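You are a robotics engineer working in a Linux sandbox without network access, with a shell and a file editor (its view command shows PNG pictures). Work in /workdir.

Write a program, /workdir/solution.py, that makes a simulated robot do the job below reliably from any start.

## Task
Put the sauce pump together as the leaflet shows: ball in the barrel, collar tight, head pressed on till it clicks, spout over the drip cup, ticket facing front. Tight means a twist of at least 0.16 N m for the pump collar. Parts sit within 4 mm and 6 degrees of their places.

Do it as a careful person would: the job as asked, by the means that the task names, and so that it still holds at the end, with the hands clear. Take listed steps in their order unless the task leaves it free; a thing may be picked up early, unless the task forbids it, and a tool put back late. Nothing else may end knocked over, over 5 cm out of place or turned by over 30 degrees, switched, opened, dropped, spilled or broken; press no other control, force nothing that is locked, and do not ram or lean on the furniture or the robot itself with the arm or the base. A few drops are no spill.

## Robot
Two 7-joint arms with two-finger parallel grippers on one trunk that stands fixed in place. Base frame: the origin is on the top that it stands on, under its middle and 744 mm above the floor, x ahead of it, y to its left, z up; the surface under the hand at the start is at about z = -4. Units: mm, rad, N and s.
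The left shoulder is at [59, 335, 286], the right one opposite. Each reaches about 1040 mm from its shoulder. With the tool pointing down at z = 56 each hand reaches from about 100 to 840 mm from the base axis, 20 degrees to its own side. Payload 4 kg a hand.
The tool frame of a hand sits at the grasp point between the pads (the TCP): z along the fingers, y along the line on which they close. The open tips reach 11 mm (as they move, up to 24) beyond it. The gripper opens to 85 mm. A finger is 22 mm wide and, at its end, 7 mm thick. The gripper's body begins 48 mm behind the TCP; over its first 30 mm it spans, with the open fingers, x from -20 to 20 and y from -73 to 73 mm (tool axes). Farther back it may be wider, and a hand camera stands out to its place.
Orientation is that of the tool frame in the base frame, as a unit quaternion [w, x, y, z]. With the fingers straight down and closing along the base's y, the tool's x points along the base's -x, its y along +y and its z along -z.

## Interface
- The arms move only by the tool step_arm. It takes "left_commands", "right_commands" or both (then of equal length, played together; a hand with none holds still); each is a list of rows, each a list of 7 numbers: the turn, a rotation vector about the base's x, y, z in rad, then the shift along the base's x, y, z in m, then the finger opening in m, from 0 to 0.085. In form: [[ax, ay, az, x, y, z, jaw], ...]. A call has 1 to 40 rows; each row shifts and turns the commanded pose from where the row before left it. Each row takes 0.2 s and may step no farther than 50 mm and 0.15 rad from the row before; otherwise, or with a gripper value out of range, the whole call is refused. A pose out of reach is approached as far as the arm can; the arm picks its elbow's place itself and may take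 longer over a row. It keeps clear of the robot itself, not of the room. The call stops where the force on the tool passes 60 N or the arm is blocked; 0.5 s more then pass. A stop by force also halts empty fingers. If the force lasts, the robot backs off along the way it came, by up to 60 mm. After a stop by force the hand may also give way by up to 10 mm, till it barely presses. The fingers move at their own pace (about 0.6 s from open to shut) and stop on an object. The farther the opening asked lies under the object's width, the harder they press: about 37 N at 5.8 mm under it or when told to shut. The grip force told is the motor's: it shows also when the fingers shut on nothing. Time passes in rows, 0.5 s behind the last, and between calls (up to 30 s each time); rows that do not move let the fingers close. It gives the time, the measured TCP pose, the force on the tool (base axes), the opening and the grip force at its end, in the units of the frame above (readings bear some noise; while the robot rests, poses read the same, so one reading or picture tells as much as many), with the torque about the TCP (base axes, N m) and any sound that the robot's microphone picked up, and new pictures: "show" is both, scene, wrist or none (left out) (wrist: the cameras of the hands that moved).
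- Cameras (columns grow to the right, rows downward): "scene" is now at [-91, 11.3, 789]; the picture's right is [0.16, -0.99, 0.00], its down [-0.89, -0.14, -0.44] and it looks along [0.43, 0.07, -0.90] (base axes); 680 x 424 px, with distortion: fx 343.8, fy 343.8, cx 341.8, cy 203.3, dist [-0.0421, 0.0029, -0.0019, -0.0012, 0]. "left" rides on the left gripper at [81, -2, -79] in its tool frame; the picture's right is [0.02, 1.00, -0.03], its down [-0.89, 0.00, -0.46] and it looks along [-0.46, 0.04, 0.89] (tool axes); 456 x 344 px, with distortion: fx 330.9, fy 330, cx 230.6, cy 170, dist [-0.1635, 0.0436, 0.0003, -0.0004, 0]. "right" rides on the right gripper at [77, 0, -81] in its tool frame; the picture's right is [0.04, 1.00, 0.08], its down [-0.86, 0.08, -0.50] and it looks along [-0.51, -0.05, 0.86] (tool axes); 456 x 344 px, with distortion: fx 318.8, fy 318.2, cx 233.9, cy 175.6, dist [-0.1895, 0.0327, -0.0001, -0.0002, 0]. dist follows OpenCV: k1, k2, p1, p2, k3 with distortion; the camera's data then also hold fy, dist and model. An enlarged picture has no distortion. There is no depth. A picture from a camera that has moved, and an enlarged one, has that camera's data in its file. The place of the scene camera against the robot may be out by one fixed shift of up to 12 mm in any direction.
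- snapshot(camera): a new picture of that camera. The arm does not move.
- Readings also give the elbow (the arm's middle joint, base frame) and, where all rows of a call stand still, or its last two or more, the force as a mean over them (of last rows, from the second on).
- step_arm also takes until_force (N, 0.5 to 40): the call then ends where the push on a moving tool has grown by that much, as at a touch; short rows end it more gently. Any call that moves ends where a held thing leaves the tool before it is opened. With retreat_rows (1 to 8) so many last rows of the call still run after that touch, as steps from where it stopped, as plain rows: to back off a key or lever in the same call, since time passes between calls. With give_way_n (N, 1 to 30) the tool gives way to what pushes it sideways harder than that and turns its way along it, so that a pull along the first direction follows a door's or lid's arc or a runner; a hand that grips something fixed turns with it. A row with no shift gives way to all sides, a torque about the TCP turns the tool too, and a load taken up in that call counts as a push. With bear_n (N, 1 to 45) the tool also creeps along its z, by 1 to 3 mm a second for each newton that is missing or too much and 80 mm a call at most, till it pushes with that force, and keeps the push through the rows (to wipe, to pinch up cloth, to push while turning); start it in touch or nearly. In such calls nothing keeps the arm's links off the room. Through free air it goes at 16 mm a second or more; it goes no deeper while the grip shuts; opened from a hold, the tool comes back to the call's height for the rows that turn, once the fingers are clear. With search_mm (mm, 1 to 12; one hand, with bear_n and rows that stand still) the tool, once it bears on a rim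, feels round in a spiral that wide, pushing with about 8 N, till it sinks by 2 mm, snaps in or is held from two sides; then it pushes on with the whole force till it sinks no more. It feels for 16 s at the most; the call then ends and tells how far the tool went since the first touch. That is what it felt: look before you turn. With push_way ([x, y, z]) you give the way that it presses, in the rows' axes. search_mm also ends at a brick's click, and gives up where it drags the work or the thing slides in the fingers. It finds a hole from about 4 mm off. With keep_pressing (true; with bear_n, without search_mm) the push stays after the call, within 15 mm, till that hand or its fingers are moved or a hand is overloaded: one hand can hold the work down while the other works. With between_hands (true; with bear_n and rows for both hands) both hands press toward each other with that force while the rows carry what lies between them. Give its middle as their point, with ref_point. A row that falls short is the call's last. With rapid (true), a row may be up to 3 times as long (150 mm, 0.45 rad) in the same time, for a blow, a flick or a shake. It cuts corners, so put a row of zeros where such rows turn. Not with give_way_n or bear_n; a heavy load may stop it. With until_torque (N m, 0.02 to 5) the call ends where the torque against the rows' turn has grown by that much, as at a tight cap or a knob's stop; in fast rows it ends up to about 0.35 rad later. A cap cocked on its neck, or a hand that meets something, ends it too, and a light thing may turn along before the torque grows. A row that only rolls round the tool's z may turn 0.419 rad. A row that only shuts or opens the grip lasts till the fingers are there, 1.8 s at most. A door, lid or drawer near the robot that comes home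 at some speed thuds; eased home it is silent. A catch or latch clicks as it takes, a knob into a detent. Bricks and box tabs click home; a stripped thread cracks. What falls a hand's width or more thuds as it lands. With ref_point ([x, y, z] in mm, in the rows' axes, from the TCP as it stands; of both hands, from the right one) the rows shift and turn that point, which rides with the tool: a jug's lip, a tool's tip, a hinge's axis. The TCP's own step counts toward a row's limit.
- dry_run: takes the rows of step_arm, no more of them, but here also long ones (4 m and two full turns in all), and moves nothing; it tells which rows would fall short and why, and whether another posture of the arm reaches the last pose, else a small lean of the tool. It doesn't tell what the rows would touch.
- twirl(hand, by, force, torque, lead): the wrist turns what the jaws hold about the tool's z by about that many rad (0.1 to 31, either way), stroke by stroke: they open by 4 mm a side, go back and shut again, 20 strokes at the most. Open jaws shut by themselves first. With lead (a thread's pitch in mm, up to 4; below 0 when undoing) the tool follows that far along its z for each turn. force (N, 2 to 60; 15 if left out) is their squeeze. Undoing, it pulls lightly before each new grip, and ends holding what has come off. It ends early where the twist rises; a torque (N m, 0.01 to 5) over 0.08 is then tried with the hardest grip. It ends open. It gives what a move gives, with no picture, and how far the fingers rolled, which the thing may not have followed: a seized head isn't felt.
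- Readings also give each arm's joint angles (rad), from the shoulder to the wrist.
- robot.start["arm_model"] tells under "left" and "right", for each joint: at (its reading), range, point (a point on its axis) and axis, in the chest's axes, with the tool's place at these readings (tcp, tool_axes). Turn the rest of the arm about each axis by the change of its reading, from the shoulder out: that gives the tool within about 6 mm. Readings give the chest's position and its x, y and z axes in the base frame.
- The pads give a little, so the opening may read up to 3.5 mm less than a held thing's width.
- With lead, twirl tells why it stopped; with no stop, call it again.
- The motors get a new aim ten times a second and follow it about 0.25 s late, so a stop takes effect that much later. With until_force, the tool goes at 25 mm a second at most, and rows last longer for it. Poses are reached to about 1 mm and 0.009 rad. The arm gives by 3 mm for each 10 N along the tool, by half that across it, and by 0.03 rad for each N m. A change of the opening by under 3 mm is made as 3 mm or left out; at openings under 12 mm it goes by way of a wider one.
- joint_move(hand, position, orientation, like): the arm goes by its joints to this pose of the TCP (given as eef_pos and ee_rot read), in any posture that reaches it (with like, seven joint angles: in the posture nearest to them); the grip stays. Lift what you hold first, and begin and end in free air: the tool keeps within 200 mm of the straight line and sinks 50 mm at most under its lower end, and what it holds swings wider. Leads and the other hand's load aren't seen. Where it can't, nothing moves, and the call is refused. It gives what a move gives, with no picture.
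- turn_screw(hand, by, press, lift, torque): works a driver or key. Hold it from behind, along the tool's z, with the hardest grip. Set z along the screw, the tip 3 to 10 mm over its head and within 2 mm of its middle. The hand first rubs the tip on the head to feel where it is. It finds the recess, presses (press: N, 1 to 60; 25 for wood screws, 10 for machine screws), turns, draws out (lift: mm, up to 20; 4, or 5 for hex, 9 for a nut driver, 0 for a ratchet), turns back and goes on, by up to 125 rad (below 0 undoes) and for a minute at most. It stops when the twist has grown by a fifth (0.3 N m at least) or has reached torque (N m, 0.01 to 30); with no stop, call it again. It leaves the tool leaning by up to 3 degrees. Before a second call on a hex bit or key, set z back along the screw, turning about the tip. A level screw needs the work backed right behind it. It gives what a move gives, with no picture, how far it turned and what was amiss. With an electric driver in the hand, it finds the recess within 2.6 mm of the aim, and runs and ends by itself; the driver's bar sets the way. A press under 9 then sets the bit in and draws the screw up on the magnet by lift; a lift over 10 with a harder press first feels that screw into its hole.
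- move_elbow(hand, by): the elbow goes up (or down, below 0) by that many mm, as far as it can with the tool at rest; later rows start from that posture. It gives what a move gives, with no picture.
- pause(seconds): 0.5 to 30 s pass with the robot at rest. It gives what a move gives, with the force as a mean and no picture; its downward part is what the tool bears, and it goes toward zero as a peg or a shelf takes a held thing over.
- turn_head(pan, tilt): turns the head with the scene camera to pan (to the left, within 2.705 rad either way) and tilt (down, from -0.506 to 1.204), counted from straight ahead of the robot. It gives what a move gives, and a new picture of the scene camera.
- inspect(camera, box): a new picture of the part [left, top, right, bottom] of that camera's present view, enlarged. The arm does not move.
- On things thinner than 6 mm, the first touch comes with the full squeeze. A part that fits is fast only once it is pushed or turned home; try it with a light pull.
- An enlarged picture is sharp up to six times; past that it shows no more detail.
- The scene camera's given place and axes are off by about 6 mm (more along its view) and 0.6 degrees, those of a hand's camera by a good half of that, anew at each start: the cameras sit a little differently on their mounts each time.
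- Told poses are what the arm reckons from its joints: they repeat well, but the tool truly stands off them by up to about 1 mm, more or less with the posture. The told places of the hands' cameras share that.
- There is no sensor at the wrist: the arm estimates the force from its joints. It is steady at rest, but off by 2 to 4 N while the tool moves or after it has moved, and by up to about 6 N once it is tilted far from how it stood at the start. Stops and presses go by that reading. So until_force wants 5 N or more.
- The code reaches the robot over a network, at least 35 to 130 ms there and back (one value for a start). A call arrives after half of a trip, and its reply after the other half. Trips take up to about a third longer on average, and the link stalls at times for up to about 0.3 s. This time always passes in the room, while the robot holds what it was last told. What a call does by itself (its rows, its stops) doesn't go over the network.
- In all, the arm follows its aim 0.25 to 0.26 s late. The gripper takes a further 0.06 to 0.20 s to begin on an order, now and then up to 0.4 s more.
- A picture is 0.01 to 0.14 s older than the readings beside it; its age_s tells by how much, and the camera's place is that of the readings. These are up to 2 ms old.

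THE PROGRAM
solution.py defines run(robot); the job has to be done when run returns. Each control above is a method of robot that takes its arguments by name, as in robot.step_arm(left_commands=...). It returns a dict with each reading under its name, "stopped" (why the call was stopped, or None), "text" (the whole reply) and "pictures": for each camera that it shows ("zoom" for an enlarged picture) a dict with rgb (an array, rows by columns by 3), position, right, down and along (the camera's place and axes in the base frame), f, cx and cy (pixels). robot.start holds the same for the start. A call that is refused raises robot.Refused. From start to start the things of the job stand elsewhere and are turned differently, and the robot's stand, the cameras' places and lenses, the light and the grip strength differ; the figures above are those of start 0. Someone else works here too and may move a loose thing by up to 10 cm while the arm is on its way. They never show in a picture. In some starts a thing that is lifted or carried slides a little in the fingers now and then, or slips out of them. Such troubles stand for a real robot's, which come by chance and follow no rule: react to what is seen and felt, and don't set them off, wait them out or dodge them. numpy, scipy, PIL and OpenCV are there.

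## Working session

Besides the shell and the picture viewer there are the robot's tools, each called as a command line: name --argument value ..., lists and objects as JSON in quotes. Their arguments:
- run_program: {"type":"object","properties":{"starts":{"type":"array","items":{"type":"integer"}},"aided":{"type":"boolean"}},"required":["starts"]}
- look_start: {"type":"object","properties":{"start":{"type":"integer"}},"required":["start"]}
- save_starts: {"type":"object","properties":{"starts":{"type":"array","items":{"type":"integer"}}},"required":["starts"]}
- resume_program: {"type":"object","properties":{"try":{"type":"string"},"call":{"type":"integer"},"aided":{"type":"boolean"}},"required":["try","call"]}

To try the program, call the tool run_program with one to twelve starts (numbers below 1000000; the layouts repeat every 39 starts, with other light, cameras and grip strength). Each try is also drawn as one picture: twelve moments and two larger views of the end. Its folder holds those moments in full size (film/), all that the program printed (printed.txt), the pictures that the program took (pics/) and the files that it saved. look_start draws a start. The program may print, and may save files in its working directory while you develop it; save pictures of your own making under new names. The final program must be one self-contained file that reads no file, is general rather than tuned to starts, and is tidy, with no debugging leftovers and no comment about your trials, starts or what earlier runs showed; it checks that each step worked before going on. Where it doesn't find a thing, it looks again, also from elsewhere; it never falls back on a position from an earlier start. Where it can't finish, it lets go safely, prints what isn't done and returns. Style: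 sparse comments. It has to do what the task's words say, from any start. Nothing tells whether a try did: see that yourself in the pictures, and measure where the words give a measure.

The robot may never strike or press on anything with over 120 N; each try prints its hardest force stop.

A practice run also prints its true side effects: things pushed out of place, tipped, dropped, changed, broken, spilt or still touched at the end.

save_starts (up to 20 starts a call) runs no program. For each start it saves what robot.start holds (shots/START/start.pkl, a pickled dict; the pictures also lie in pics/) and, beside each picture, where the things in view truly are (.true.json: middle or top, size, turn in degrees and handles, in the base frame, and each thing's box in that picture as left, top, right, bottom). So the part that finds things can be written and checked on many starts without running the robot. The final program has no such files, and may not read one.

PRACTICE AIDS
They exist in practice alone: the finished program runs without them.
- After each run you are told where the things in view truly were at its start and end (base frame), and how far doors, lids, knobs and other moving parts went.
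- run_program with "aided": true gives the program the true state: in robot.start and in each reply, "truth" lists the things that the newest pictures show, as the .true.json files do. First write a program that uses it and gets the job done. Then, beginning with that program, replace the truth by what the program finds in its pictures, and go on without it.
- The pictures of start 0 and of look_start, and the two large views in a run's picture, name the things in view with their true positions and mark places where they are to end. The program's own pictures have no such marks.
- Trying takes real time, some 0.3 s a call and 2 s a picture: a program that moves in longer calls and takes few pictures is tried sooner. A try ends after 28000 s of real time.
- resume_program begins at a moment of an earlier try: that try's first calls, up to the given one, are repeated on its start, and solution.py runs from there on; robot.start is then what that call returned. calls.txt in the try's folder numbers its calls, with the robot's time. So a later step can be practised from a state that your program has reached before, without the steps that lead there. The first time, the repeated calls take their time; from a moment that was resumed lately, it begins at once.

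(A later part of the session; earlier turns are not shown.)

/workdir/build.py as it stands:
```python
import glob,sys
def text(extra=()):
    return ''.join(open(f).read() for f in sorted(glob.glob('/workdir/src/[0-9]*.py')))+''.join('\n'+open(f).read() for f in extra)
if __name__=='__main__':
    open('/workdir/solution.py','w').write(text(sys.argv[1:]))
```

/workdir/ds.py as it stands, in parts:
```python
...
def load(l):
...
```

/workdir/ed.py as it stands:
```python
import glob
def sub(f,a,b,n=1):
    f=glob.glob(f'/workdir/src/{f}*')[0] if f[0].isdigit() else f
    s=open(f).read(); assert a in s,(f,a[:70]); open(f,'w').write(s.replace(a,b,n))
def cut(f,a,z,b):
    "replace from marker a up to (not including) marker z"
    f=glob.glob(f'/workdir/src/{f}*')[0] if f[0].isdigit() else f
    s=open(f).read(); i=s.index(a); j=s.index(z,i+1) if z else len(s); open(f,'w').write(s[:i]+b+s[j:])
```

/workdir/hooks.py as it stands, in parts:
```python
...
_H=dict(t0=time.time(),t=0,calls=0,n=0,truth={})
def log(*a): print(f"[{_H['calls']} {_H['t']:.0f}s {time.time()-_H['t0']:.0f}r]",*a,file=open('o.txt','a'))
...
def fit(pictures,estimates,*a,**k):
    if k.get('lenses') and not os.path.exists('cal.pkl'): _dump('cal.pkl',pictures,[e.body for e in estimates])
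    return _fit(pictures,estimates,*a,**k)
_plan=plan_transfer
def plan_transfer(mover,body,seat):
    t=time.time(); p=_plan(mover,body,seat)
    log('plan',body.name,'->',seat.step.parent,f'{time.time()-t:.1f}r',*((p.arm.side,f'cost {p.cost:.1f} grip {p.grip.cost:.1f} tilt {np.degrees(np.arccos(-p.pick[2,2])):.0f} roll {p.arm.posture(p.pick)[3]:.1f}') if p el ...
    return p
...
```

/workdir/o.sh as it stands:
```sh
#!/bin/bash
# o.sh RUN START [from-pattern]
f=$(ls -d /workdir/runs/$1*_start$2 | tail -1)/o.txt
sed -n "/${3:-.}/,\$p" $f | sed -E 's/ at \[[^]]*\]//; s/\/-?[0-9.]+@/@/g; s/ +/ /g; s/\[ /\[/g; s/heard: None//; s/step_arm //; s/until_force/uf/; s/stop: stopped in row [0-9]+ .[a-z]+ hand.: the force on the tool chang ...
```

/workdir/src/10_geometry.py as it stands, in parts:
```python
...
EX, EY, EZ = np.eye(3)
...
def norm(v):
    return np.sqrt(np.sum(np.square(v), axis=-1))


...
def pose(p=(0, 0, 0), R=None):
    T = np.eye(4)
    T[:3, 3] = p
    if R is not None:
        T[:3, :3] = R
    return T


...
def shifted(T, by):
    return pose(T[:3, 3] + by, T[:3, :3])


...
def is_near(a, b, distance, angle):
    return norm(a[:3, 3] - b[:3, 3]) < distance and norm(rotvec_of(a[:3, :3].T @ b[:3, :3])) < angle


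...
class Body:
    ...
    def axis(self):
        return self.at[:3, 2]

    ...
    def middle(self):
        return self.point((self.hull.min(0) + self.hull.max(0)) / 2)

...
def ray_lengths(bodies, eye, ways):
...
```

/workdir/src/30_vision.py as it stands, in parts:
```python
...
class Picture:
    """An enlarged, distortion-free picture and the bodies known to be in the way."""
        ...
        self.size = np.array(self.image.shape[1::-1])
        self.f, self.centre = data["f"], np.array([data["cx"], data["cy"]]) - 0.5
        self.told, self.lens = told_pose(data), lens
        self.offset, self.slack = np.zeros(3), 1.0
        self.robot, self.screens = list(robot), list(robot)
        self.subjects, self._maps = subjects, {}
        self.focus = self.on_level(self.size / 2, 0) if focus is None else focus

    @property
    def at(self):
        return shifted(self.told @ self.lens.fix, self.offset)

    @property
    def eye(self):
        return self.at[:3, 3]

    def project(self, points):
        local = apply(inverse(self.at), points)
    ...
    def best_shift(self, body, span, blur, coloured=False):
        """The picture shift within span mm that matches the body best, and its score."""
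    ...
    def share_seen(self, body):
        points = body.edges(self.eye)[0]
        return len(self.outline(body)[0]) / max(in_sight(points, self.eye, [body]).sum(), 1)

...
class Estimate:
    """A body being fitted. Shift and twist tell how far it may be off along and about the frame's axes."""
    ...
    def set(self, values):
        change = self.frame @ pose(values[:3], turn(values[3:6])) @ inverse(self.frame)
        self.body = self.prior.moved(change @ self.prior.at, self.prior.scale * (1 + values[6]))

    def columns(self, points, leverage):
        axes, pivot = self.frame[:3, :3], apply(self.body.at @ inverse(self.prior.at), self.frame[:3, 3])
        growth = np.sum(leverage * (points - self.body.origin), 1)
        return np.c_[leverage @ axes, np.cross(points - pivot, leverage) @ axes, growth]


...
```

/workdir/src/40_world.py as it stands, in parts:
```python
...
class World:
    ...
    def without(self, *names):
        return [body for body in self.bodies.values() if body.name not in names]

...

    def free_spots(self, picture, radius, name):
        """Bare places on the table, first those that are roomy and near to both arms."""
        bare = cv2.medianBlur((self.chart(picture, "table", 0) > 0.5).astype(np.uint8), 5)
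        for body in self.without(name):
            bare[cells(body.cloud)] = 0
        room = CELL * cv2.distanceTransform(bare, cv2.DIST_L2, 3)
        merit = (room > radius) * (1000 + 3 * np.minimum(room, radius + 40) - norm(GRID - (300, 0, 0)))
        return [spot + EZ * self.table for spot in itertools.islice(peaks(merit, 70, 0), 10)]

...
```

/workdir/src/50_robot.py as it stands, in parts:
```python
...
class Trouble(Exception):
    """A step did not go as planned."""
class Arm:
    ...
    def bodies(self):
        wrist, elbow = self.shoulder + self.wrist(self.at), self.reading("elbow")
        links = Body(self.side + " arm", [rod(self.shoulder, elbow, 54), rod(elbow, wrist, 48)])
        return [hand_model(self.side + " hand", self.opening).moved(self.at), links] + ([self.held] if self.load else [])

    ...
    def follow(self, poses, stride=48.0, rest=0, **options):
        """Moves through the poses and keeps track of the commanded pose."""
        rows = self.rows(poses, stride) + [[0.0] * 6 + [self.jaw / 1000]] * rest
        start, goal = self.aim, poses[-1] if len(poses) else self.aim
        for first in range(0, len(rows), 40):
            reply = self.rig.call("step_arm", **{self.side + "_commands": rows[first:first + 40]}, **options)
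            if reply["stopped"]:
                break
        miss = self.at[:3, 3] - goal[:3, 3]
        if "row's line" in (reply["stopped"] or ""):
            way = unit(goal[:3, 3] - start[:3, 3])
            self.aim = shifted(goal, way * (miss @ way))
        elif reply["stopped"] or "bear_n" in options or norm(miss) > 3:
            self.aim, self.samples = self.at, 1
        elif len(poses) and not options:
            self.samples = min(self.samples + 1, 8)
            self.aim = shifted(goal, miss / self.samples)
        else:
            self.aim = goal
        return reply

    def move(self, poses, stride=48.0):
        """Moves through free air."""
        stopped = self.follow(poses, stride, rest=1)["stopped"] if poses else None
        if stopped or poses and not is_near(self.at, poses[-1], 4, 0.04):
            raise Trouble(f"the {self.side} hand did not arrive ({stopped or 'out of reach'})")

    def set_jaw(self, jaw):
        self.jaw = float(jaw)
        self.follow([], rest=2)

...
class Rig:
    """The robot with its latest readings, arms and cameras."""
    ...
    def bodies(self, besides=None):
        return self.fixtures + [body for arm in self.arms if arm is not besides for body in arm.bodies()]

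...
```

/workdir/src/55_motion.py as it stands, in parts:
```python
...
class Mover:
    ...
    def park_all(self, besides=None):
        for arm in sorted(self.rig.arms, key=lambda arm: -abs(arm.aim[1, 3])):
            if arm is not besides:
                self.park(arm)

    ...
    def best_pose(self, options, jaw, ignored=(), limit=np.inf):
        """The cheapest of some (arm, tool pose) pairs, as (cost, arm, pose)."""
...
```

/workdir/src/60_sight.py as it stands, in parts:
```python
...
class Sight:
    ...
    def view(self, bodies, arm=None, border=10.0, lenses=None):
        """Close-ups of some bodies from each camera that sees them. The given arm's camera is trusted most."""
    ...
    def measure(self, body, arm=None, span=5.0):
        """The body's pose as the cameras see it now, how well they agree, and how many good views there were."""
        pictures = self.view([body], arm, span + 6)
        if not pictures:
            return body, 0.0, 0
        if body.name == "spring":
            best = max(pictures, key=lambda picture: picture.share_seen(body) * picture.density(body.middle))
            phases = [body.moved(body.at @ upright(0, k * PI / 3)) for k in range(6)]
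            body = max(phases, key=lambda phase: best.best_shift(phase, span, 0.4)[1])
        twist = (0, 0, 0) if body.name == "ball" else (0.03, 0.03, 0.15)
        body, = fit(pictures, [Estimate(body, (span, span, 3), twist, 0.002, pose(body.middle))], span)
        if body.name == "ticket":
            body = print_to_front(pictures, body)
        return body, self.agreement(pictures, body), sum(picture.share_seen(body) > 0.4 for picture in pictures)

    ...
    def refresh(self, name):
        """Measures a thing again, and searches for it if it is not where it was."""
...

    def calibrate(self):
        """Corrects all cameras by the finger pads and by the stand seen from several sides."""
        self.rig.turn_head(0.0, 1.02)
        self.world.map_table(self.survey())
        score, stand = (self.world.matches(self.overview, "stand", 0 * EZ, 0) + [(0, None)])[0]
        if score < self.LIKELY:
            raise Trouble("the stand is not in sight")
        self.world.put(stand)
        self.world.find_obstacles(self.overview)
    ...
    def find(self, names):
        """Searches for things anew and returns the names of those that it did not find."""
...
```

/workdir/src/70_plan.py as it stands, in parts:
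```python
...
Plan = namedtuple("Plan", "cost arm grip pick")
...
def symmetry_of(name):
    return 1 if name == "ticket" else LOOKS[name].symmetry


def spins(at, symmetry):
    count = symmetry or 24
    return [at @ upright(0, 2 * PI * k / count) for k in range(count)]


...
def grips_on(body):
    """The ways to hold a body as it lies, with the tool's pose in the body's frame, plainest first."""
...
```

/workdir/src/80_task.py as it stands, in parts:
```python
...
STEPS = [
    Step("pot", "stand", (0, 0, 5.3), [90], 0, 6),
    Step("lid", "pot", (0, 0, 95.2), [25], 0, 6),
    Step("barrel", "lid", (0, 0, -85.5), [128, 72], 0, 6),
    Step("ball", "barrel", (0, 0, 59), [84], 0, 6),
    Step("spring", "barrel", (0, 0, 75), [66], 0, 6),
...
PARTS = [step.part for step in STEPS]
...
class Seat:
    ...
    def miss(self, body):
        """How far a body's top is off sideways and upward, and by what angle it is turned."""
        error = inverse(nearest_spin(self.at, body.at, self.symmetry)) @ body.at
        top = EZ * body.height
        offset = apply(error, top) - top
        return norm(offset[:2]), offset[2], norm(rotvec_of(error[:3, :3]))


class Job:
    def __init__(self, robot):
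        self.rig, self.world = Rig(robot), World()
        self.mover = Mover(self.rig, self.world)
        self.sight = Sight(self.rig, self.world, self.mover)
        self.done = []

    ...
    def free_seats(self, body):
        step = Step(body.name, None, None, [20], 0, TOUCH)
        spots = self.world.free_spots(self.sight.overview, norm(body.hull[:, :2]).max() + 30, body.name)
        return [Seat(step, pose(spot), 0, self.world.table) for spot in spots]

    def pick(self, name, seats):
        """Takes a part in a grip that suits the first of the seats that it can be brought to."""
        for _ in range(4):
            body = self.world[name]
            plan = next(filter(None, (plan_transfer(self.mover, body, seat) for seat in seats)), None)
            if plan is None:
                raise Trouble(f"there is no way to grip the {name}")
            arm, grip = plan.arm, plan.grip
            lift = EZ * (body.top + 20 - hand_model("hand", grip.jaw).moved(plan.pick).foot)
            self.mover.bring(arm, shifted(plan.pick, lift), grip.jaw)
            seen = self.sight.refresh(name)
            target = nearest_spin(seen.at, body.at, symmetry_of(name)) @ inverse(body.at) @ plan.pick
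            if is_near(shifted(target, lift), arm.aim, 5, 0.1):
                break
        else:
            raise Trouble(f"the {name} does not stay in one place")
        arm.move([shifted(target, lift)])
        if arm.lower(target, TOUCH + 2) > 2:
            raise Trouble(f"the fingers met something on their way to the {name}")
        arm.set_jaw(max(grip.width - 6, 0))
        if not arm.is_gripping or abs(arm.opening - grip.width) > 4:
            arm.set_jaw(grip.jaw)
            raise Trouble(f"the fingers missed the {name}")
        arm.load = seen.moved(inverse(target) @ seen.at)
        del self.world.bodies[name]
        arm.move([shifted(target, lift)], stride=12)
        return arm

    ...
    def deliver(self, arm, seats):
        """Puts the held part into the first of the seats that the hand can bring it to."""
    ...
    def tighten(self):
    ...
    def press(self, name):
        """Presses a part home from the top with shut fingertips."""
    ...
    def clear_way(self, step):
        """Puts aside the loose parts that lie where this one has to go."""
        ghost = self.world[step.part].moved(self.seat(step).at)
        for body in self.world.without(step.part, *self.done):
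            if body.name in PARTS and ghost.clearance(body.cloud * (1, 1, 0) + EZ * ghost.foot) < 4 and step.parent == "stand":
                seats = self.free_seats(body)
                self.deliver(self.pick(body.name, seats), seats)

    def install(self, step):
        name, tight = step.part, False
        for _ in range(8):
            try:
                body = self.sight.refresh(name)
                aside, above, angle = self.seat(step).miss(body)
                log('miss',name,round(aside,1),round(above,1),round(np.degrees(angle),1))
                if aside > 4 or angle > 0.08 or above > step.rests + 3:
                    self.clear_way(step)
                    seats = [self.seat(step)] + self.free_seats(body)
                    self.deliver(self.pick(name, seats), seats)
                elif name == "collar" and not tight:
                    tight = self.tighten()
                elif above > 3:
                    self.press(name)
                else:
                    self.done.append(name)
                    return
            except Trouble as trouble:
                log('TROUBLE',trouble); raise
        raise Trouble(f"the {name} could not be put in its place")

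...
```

```bash
cd /workdir && python3 - <<'E'
from ed import *
cut('70','def plan_transfer',None,'''def plan_transfer(mover, body, seats):
    """The best way to take a body from where it lies to the first of the seats that it can be brought to."""
    best, picks = Plan(np.inf, None, None, None), {}
    stances = spins(body.at, symmetry_of(body.name) if abs(body.axis[2]) > 0.9 else 1)
    choices = list(itertools.product(grips_on(body), mover.rig.arms))
    for seat in seats:
        for index, (grip, arm) in enumerate(choices):
            budget = best.cost - grip.cost
            if budget <= 0:
                break
            if index not in picks:
                picks[index] = mover.best_pose([(arm, at @ grip.tool) for at in stances], grip.jaw, [body.name], budget)
            first, _, pick = picks[index]
            if pick is not None:
                options = seat.options(arm, grip.tool, grip.width)
                second, _, place = mover.best_pose(options, grip.jaw, [body.name], budget - first)
                if place is not None:
                    best = Plan(grip.cost + first + second, arm, grip, pick)
        if best.arm:
            return best
    raise Trouble(f"there is no way to grip the {body.name}")


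''')
cut('80','            plan = next(filter','            arm, grip =','            plan = plan_transfer(self.mover, body, seats)\n')
sub('hooks.py',"'->',seat.step.parent,","")
sub('40','    def free_spots','''    def gap_under(self, body):
        """How far a body's foot is above what lies under its middle."""
        drop = ray_lengths(self.without(body.name), body.middle, -EZ[None])[0]
        return body.foot - max(body.middle[2] - drop, self.table)

    def free_spots''')
cut('60','''        twist = (0, 0, 0) if body.name == "ball" else (0.03''','        if body.name == "ticket"','''        gap, twist = self.world.gap_under(body), (0, 0, 0) if body.name == "ball" else (0.02, 0.02, 0.15)
        if abs(gap) < 2.4:
            body = body.moved(shifted(body.at, -gap * EZ))
        estimate = Estimate(body, (span, span, 0.3 if abs(gap) < 2.4 else 2), twist, 0.01, pose(body.middle))
        body = fit(pictures, [estimate], span)[0].resized(self.world.scale, pictures[0].focus)
''')
sub('10','''    @property
    def origin(self):''','''    def resized(self, scale, about):
        return self.moved(shifted(self.at, (self.origin - about) * (scale / self.scale - 1)), scale)

    @property
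    def origin(self):''')
sub('30','''        self.body = self.prior.moved(change @ self.prior.at, self.prior.scale * (1 + values[6]))''','''        grown = self.prior.resized(self.prior.scale * (1 + values[6]), self.frame[:3, 3])
        self.body = grown.moved(change @ grown.at)''')
sub('30','(points - self.body.origin), 1)','(points - pivot), 1)')
sub('60','twist, 0.01, pose(body.middle))','twist, 0.01, pose(pictures[0].focus))')
sub('60','''    def calibrate(''','''    def check(self, names):
        """Makes sure that things still lie where they lay, as far as a camera sees them."""
        moved = []
        for body in [self.world[name] for name in names if name in self.world.bodies]:
            scores = []
            for lens in self.rig.lenses:
                if not scores or max(scores) < self.LIKELY:
                    scores += [picture.best_shift(body, 3, 0.5, True)[1] for picture in self.view([body], lenses=[lens])
                               if picture.share_seen(body) > 0.7]
            if scores and max(scores) < self.LIKELY:
                moved.append(body.name)
        for name in moved:
            self.refresh(name)

    def calibrate(''')
sub('80','(0, 0, 59), [84]','(0, 0, 60), [84]')
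cut('80','    def install(',None,'''    def advance(self, step):
        """Does the next thing that a step needs. Returns whether it is complete."""
        name = step.part
        body = self.world.bodies.get(name) or self.sight.refresh(name)
        if self.seat(step).miss(body)[0] < 15:
            body = self.sight.refresh(name)
        aside, above, angle = self.seat(step).miss(body)
        log('miss',name,round(aside,1),round(above,1),round(np.degrees(angle),1))
        if name in ("ball", "spring") and aside < 8 and body.top < self.world["barrel"].top - 5:
            return True
        if aside > 4 or angle > 0.08 or above > step.rests + 3:
            self.sight.check([part for part in PARTS if part != name and part not in self.done])
            self.clear_way(step)
            seats = [self.seat(step)] + self.free_seats(body)
            self.deliver(self.pick(name, seats), seats)
        elif name == "collar" and not self.tight:
            self.tight = self.tighten()
        elif above > 3:
            self.press(name)
        else:
            return True
        return False

    def install(self, step):
        for _ in range(10):
            try:
                if self.advance(step):
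                    return
            except Trouble as trouble:
                log('TROUBLE',trouble); raise
        raise Trouble(f"the {step.part} could not be put in its place")

    def prepare(self):
        self.sight.calibrate()
        self.sight.find(["board", "pot", "lid", "barrel", "collar", "head", "cup", "ticket", "plunger", "spring", "ball"])

    def assemble(self):
        for step in STEPS[len(self.done):]:
            self.install(step)
            self.done.append(step.part)
        self.mover.park_all()


def run(robot):
    job = Job(robot)
    job.prepare()
    job.assemble()
''')
sub('80','self.done = []','self.done, self.tight = [], False')
E
cat >> hooks.py <<'E'
import sys,types,glob
def _reg():
    m=types.ModuleType(Job.__module__); m.__dict__.update(Job.prepare.__globals__); sys.modules[Job.__module__]=m
Picture.__getstate__=lambda s:dict({k:v for k,v in s.__dict__.items() if k!='rules'},_maps={},image=cv2.imencode('.png',s.image.astype(np.uint8))[1])
Picture.__setstate__=lambda s,d:s.__dict__.update(d,image=cv2.imdecode(d['image'],1).astype(np.float32))
Rig.__getstate__=lambda s:dict(s.__dict__,robot=None,readings={k:v for k,v in s.readings.items() if k!='pictures'})
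_install=Job.install
def _i(self,step):
    _reg(); log('STEP',step.part); pickle.dump((self,_H['calls']),open(f'state_{step.part}.pkl','wb')); return _install(self,step)
Job.install=_i
_init=Job.__init__; _prepare=Job.prepare
_RESUME=open('/workdir/resume.txt').read().strip() if os.path.exists('/workdir/resume.txt') else ''
def _in(self,robot):
    if _RESUME and robot.start.get('t',1)>0:
        _reg(); j,_H['calls']=pickle.load(open(_RESUME,'rb')); self.__dict__.update(j.__dict__); self.rig.robot=robot; self.resumed=True
    else: _init(self,robot)
Job.__init__=_in
Job.prepare=lambda s:None if hasattr(s,'resumed') else _prepare(s)
E
python3 build.py hooks.py && python3 -c "import solution"; head -5 runs/022_start0/calls.txt; wc -l runs/022_start0/calls.txt
```

```text
1 1.2 s turn_head
2 1.2 s dry_run
3 4.8 s step_arm
4 4.8 s dry_run
5 13.4 s step_arm
213 runs/022_start0/calls.txt
```

run_program --starts '[0]' --aided true

```text
start 0: the program crashed; ended at 259 s after 289 calls; force stops 0; side effects: none; picture: runs/023_start0/film.png
truly, at the start (base frame, mm): square sauce pot middle [421.0, 352.0, 45.0], turned -25.0 degrees; sauce pot lid middle [225.0, 323.0, 10.0], turned -176.0 degrees; pump barrel middle [436.0, -41.0, 64.0], turned -121.0 degrees; valve ball middle [370.0, -92.0, 8.0], turned 73.0 degrees; pump spring middle [150.0, 214.0, 13.0], turned -60.0 degrees; pump plunger middle [396.0, -234.0, 29.0], turned -157.0 degrees; drip cup middle [205.0, -68.0, 8.0], turned -104.0 degrees; oyster sauce ticket middle [314.0, 524.0, 23.0], turned 71.0 degrees; pump collar middle [106.0, 84.0, 11.0], turned -159.0 degrees; pump head middle [284.0, -221.0, 9.0], turned -71.0 degrees; tasting cups carton middle [714.0, 575.0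, 92.0], turned -100.0 degrees; ticket rest middle [314.0, 524.0, 3.0], turned -109.0 degrees; draining board middle [376.0, -82.0, 17.0], turned -90.0 degrees; leaflet middle [600.0, 99.0, 132.0], turned -100.0 degrees; child shirts carton middle [613.0, 958.0, 91.0], turned -97.0 degrees
truly, at the end (base frame, mm): square sauce pot middle [370.0, 167.0, 51.0], turned -95.0 degrees; sauce pot lid middle [371.0, 168.0, 109.0], turned 175.0 degrees; pump barrel middle [372.0, 169.0, 75.0], turned -111.0 degrees; pump spring middle [372.0, 169.0, 102.0], turned -61.0 degrees; pump plunger middle [372.0, 169.0, 152.0], turned -162.0 degrees; drip cup middle [205.0, -68.0, 8.0], turned -104.0 degrees; oyster sauce ticket middle [314.0, 524.0, 23.0], turned 71.0 degrees; pump collar middle [106.0, 84.0, 11.0], turned -159.0 degrees; pump head middle [284.0, -221.0, 9.0], turned -71.0 degrees; leaflet middle [600.0, 99.0, 132.0], turned -100.0 degrees; draining board middle [376.0, -82.0, 17.0], turned -90.0 degrees; ticket rest middle [314.0, 524.0, 3.0], turned -109.0 degrees
Traceback (most recent call last):
  File "solution.py", line 1832, in run
    job.assemble()
    ~~~~~~~~~~~~^^
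  File "solution.py", line 1824, in assemble
    self.install(step)
    ~~~~~~~~~~~~^^^^^^
  File "solution.py", line 1892, in _i
    _reg(); log('STEP',step.part); pickle.dump((self,_H['calls']),open(f'state_{step.part}.pkl','wb')); return _install(self,step)
                                                                                                               ~~~~~~~~^^^^^^^^^^^
  File "solution.py", line 1812, in install
    if self.advance(step):
       ~~~~~~~~~~~~^^^^^^
  File "solution.py", line 1800, in advance
    self.deliver(self.pick(name, seats), seats)
    ~~~~~~~~~~~~^^^^^^^^^^^^^^^^^^^^^^^^^^^^^^^
  File "solution.py", line 1737, in deliver
    body = self.let_go(arm, jaw)
  File "solution.py", line 1747, in let_go
    arm.move([shifted(arm.aim, EZ * max(body.top + 20 - arm.bodies()[0].foot, 20))], stride=15)
    ~~~~~~~~^^^^^^^^^^^^^^^^^^^^^^^^^^^^^^^^^^^^^^^^^^^^^^^^^^^^^^^^^^^^^^^^^^^^^^^^^^^^^^^^^^^
  File "solution.py", line 1104, in move
    raise Trouble(f"the {self.side} hand did not arrive ({stopped or 'out of reach'})")
<run_path>.Trouble: the right hand did not arrive (out of reach)
```

```bash
cd /workdir && ./o.sh 023 0 "STEP spring"
```

```text
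[230 203s 232r] STEP spring
[230 203s 232r] miss spring 225.8 -88.5 0.4
[235 203s 235r] plan spring 0.0r right cost 0.6 grip 0.0 tilt 0 roll -0.4
[242 210s 241r] m27 spring 0.65 s0.64@0.5 l0.61@1.0 r0.69@1.0 tilt 0.0 err [-0.9 0.4 0.6]
[244 214s 243r] right {'uf': 8.0} pos [149.8, 214.2, 42.5] F [-0.8, 0.5, -1.1] open 34.4 stop: 
[251 220s 251r] m28 spring 0.62 s0.63@0.6 l0.46@0.7 r0.68@1.0 tilt 1.0 err [-0.7 -1. 0.4]
[255 221s 254r] m29 spring 0.62 s0.60@0.6 l0.47@0.7 r0.68@1.0 tilt 0.8 err [-0.2 -0.6 1.2]
[257 225s 257r] right {'uf': 6.0} pos [371.1, 168.5, 164.3] F [-0.6, 0.9, 0.5] open 21.3 stop: 
[260 227s 259r] m30 spring 0.59 r0.59@0.2 tilt 0.3 err [-1.8 -1.6 -0.3]
[265 232s 263r] m31 spring 0.39 r0.39@1.0 tilt 1.6 err [-1.1 -0.1 -0.3]
[265 232s 263r] miss spring 0.5 -1.1 1.6
[265 232s 263r] STEP plunger
[265 232s 263r] miss plunger 403.2 -123.0 0.0
[269 232s 265r] plan plunger 0.3r right cost 2.8 grip 0.9 tilt 12 roll 1.9
[275 239s 271r] m32 plunger 0.64 s0.68@0.7 l0.57@1.0 r0.67@1.0 tilt 0.1 err [0. 0. 0.7]
[277 243s 273r] right {'uf': 8.0} pos [394.4, -232.1, 53.1] F [-1.2, 0.3, 0.3] open 24.9 stop: 
[284 251s 282r] m33 plunger 0.52 s0.72@0.3 l0.50@0.7 r0.51@0.9 tilt 0.0 err [-0.8 -0.1 1. ]
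[286 254s 287r] right {'uf': 6.0} pos [370.0, 171.3, 187.6] F [-0.7, 0.5, -0.5] open 11.2 TOUCH 
[287 256s 289r] right {'uf': 16} pos [370.4, 170.8, 177.2] F [-1.0, -0.9, 7.2] open 11.2 stop: 
[289 259s 292r] TROUBLE the right hand did not arrive (out of reach)
```

```bash
cd /workdir && awk '/^286 /,0' runs/023_start0/texts.txt | grep -vE "^(left_|chest|head|right_(joint|elbow|torque|ee_rot|grip))" | cut -c1-400
```

```text
286 step_arm {'until_force': 6.0} t: 254.2
right_eef_pos: [370.0, 171.3, 187.6]
right_force: [-0.7, 0.5, -0.5]
right_opening: 11.2
right joints allow a turn about the tool's z of: [4.887, -1.92]
stopped in row 7 (right hand): the force on the tool changed by as much as was asked; the commanded pose now lies on the row's line, as far along as the tool got
287 step_arm {'until_force': 16} t: 255.6
right_eef_pos: [370.4, 170.8, 177.2]
right_force: [-1.0, -0.9, 7.2]
right_opening: 11.2
right joints allow a turn about the tool's z of: [4.887, -2.094]
288 step_arm {} t: 257.1
right_eef_pos: [370.5, 170.8, 177.2]
right_force: [-0.8, 0.5, 0.4]
right_mean force: [-0.97, 0.56, 0.48]
right_opening: 24.9
right joints allow a turn about the tool's z of: [4.887, -1.92]
289 step_arm {} t: 258.7
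right_eef_pos: [369.8, 170.7, 226.4]
right_force: [-1.7, 0.4, 0.1]
right_opening: 24.9
right joints allow a turn about the tool's z of: [4.712, -1.92]
```

```bash
cd /workdir && python3 - <<'E'
from ed import *
sub('50','''        elif reply["stopped"] or "bear_n" in options or norm(miss) > 3:
            self.aim, self.samples = self.at, 1
''','''        elif reply["stopped"] or "bear_n" in options or not is_near(self.at, goal, 1.8, 0.02):
            self.aim, self.samples = self.at, 1
''')
cut('50','''        stopped = self.follow(poses''','    def set_jaw','''        if not poses:
            return
        stopped = self.follow(poses, stride, rest=1)["stopped"]
        if stopped or not is_near(self.at, poses[-1], 10, 0.06):
            raise Trouble(f"the {self.side} hand did not arrive ({stopped or 'out of reach'})")
        if not is_near(self.aim, poses[-1], 1.8, 0.02):
            self.follow(poses[-1:], stride, rest=1)

''')
E
python3 build.py hooks.py; echo /workdir/runs/023_start0/state_plunger.pkl > resume.txt; grep STEP runs/023_start0/o.txt | tail -1
```

```text
[265 232s 263r] STEP plunger
```

resume_program --try "023_start0" --call 265 --aided true

```text
start 0: the program crashed; ended at 386 s after 98 calls; force stops 0; side effects: the hand isn't clear of pump head; picture: runs/024_start0/film.png
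truly, at the start (base frame, mm): square sauce pot middle [421.0, 352.0, 45.0], turned -25.0 degrees; sauce pot lid middle [225.0, 323.0, 10.0], turned -176.0 degrees; pump barrel middle [436.0, -41.0, 64.0], turned -121.0 degrees; valve ball middle [370.0, -92.0, 8.0], turned 73.0 degrees; pump spring middle [150.0, 214.0, 13.0], turned -60.0 degrees; pump plunger middle [396.0, -234.0, 29.0], turned -157.0 degrees; drip cup middle [205.0, -68.0, 8.0], turned -104.0 degrees; oyster sauce ticket middle [314.0, 524.0, 23.0], turned 71.0 degrees; pump collar middle [106.0, 84.0, 11.0], turned -159.0 degrees; pump head middle [284.0, -221.0, 9.0], turned -71.0 degrees; tasting cups carton middle [714.0, 575.0, 92.0], turned -100.0 degrees; ticket rest middle [314.0, 524.0, 3.0], turned -109.0 degrees; draining board middle [376.0, -82.0, 17.0], turned -90.0 degrees; leaflet middle [600.0, 99.0, 132.0], turned -100.0 degrees; child shirts carton middle [613.0, 958.0, 91.0], turned -97.0 degrees
truly, at the end (base frame, mm): square sauce pot middle [369.0, 166.0, 51.0], turned -98.0 degrees; sauce pot lid middle [369.0, 165.0, 109.0], turned 173.0 degrees; pump plunger middle [369.0, 164.0, 152.0], turned -165.0 degrees; drip cup middle [205.0, -68.0, 8.0], turned -104.0 degrees; oyster sauce ticket middle [314.0, 524.0, 23.0], turned 71.0 degrees; pump collar middle [369.0, 165.0, 127.0], turned 174.0 degrees; pump head middle [329.0, 169.0, 188.0], turned -97.0 degrees; leaflet middle [600.0, 99.0, 132.0], turned -100.0 degrees; draining board middle [376.0, -82.0, 17.0], turned -90.0 degrees; ticket rest middle [314.0, 524.0, 3.0], turned -109.0 degrees
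Traceback (most recent call last):
  File "solution.py", line 1836, in run
    job.assemble()
    ~~~~~~~~~~~~^^
  File "solution.py", line 1828, in assemble
    self.install(step)
    ~~~~~~~~~~~~^^^^^^
  File "solution.py", line 1896, in _i
    _reg(); log('STEP',step.part); pickle.dump((self,_H['calls']),open(f'state_{step.part}.pkl','wb')); return _install(self,step)
                                                                                                               ~~~~~~~~^^^^^^^^^^^
  File "solution.py", line 1816, in install
    if self.advance(step):
       ~~~~~~~~~~~~^^^^^^
  File "solution.py", line 1808, in advance
    self.press(name)
    ~~~~~~~~~~^^^^^^
  File "solution.py", line 1779, in press
    arm.move([shifted(T, 25 * EZ)], stride=15)
    ~~~~~~~~^^^^^^^^^^^^^^^^^^^^^^^^^^^^^^^^^^
  File "solution.py", line 1106, in move
    raise Trouble(f"the {self.side} hand did not arrive ({stopped or 'out of reach'})")
<run_path>.Trouble: the right hand did not arrive (out of reach)
```

```bash
cd /workdir && ls runs | tail -2; ./o.sh 024 "0*" "uf.: 16"
```

```text
023_start0
024_start0
```

```bash
cd /workdir && ./o.sh 024 0 "STEP collar"; tail -75 runs/024_start0/texts.txt | grep -vE "^(left_|chest|head|right.(joint|elbow|torque|grip|open))" | cut -c1-300 | tail -18; grep -A22 twirl runs/024_start0/texts.txt | tail -4 | cut -c1-300
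```

```text
[293 260s 210r] STEP collar
[293 260s 210r] miss collar 278.4 -115.9 0.3
[296 260s 212r] plan collar 0.3r right cost 2.1 grip 0.9 tilt 12 roll 0.1
[302 266s 217r] m4 collar 0.79 s0.31@0.1 l0.75@1.0 r0.82@1.0 tilt 0.8 err [-0.7 0.3 0.8]
[304 270s 220r] right {'uf': 8.0} pos [105.3, 87.1, 36.4] F [0.4, 1.1, -0.3] open 64.0 stop: 
[311 276s 229r] m5 collar 0.71 s0.77@0.4 l0.67@0.9 r0.72@1.0 tilt 0.5 err [-0.8 -0.1 0.2]
[313 282s 236r] right {'uf': 6.0} pos [370.1, 171.9, 160.7] F [-0.3, 1.2, 0.3] open 49.2 TOUCH 
[318 285s 241r] m6 collar 0.61 s0.80@0.4 l0.61@0.9 r0.59@0.8 tilt 0.2 err [-0.4 0. 0.5]
[318 285s 241r] miss collar 0.7 7.7 0.2
[323 291s 245r] right {'uf': 8.0} pos [370.8, 168.2, 157.7] F [-0.1, -0.5, -0.9] open 63.3 stop: 
[324 351s 340r] twirl right {'hand': 'right', 'by': 20, 'force': 25, 'torque': 0.4, 'lead': 4} pos [368.0, 168.6, 150.6] F [0.1, 0.1, 0.7] open 73.9 stop: the twist at th
[328 353s 343r] m7 collar 0.70 s0.79@0.4 l0.61@0.8 r0.75@0.8 tilt 0.3 err [0. 0.4 0.4]
[328 353s 343r] miss collar 3.4 -0.4 0.3
[328 353s 343r] STEP head
[328 353s 343r] miss head 379.9 -181.4 24.3
[330 353s 344r] plan head 0.0r right cost 1.8 grip 0.0 tilt 0 roll -0.1
[336 359s 350r] m8 head 0.82 s0.83@0.8 l0.73@1.0 r0.89@1.0 tilt 1.0 err [0. 3.9 0.4]
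[338 363s 352r] right {'uf': 8.0} pos [321.4, -207.2, 27.4] F [-0.1, 1.2, -1.6] open 46.0 stop: 
[345 370s 362r] m9 head 0.73 s0.77@0.8 l0.67@0.7 r0.76@0.8 tilt 0.5 err [-1. -2.4 0. ]
[349 371s 367r] m10 head 0.75 s0.81@0.8 l0.68@0.7 r0.76@0.8 tilt 0.4 err [-0.5 -4.7 -0.7]
[351 375s 372r] right {'uf': 6.0} pos [370.3, 165.6, 215.4] F [-0.7, -0.8, -0.3] open 31.9 TOUCH 
[356 377s 377r] m11 head 0.81 s0.86@1.0 l0.69@1.0 r0.92@1.0 tilt 1.0 err [-0.5 -4.2 -0.7]
[356 377s 377r] miss head 0.6 6.3 1.0
[361 383s 382r] right {'uf': 6.0} pos [369.3, 166.3, 233.8] F [-1.4, -0.1, 1.7] open 0.0 TOUCH 
[362 385s 388r] right {'bear_n': 20} pos [370.0, 167.3, 226.2] F [-2.8, -1.0, 17.8] open 0.0 stop: heard: snap
[363 386s 390r] TROUBLE the right hand did not arrive (out of reach)
361 step_arm {'until_force': 6.0} t: 382.9
right_eef_pos: [369.3, 166.3, 233.8]
right_ee_rot: [0.0, 1.0, 0.0, 0.0]
right_force: [-1.4, -0.1, 1.7]
stopped in row 5 (right hand): the force on the tool changed by as much as was asked; the commanded pose now lies on the row's line, as far along as the tool got
362 step_arm {'bear_n': 20} t: 385.1
right_eef_pos: [370.0, 167.3, 226.2]
right_ee_rot: [-0.006, 1.0, 0.001, 0.002]
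right_force: [-2.8, -1.0, 17.8]
right_mean force: [-2.34, -0.03, 13.38]
heard: snap
363 step_arm {} t: 386.4
right_eef_pos: [369.2, 164.1, 243.8]
right_ee_rot: [0.004, 1.0, 0.001, -0.003]
right_force: [-0.6, 0.3, -0.7]
chest position: [-0.3, -0.0, 285.9]
chest axes: [[1.0, 0.0, 0.0], [0.0, 1.0, 0.0], [0.0, 0.0, 1.0]]
head pan, tilt: [-0.002, 1.019]
fingers rolled: 12.95
```

```bash
cd /workdir && ls && wc -l src/*
```

```text
__pycache__
a.txt
b.txt
ba.py
ba0.pkl
ba2.py
build.py
col.pkl
dev.py
ds.py
ed.py
hooks.py
mont.py
mv.py
o.sh
p_find.py
p_survey.py
pics
probe_lib.py
pv.py
resume.txt
runs
shots
solution.py
src
start0
t1.py
t2.py
t3.py
t4.py
t5.py
t6.py
t7.py
t8.py
truth.py
v
  366 src/10_geometry.py
  131 src/20_models.py
  331 src/30_vision.py
  156 src/40_world.py
  184 src/50_robot.py
  146 src/55_motion.py
  198 src/60_sight.py
   94 src/70_plan.py
  230 src/80_task.py
 1836 total
```

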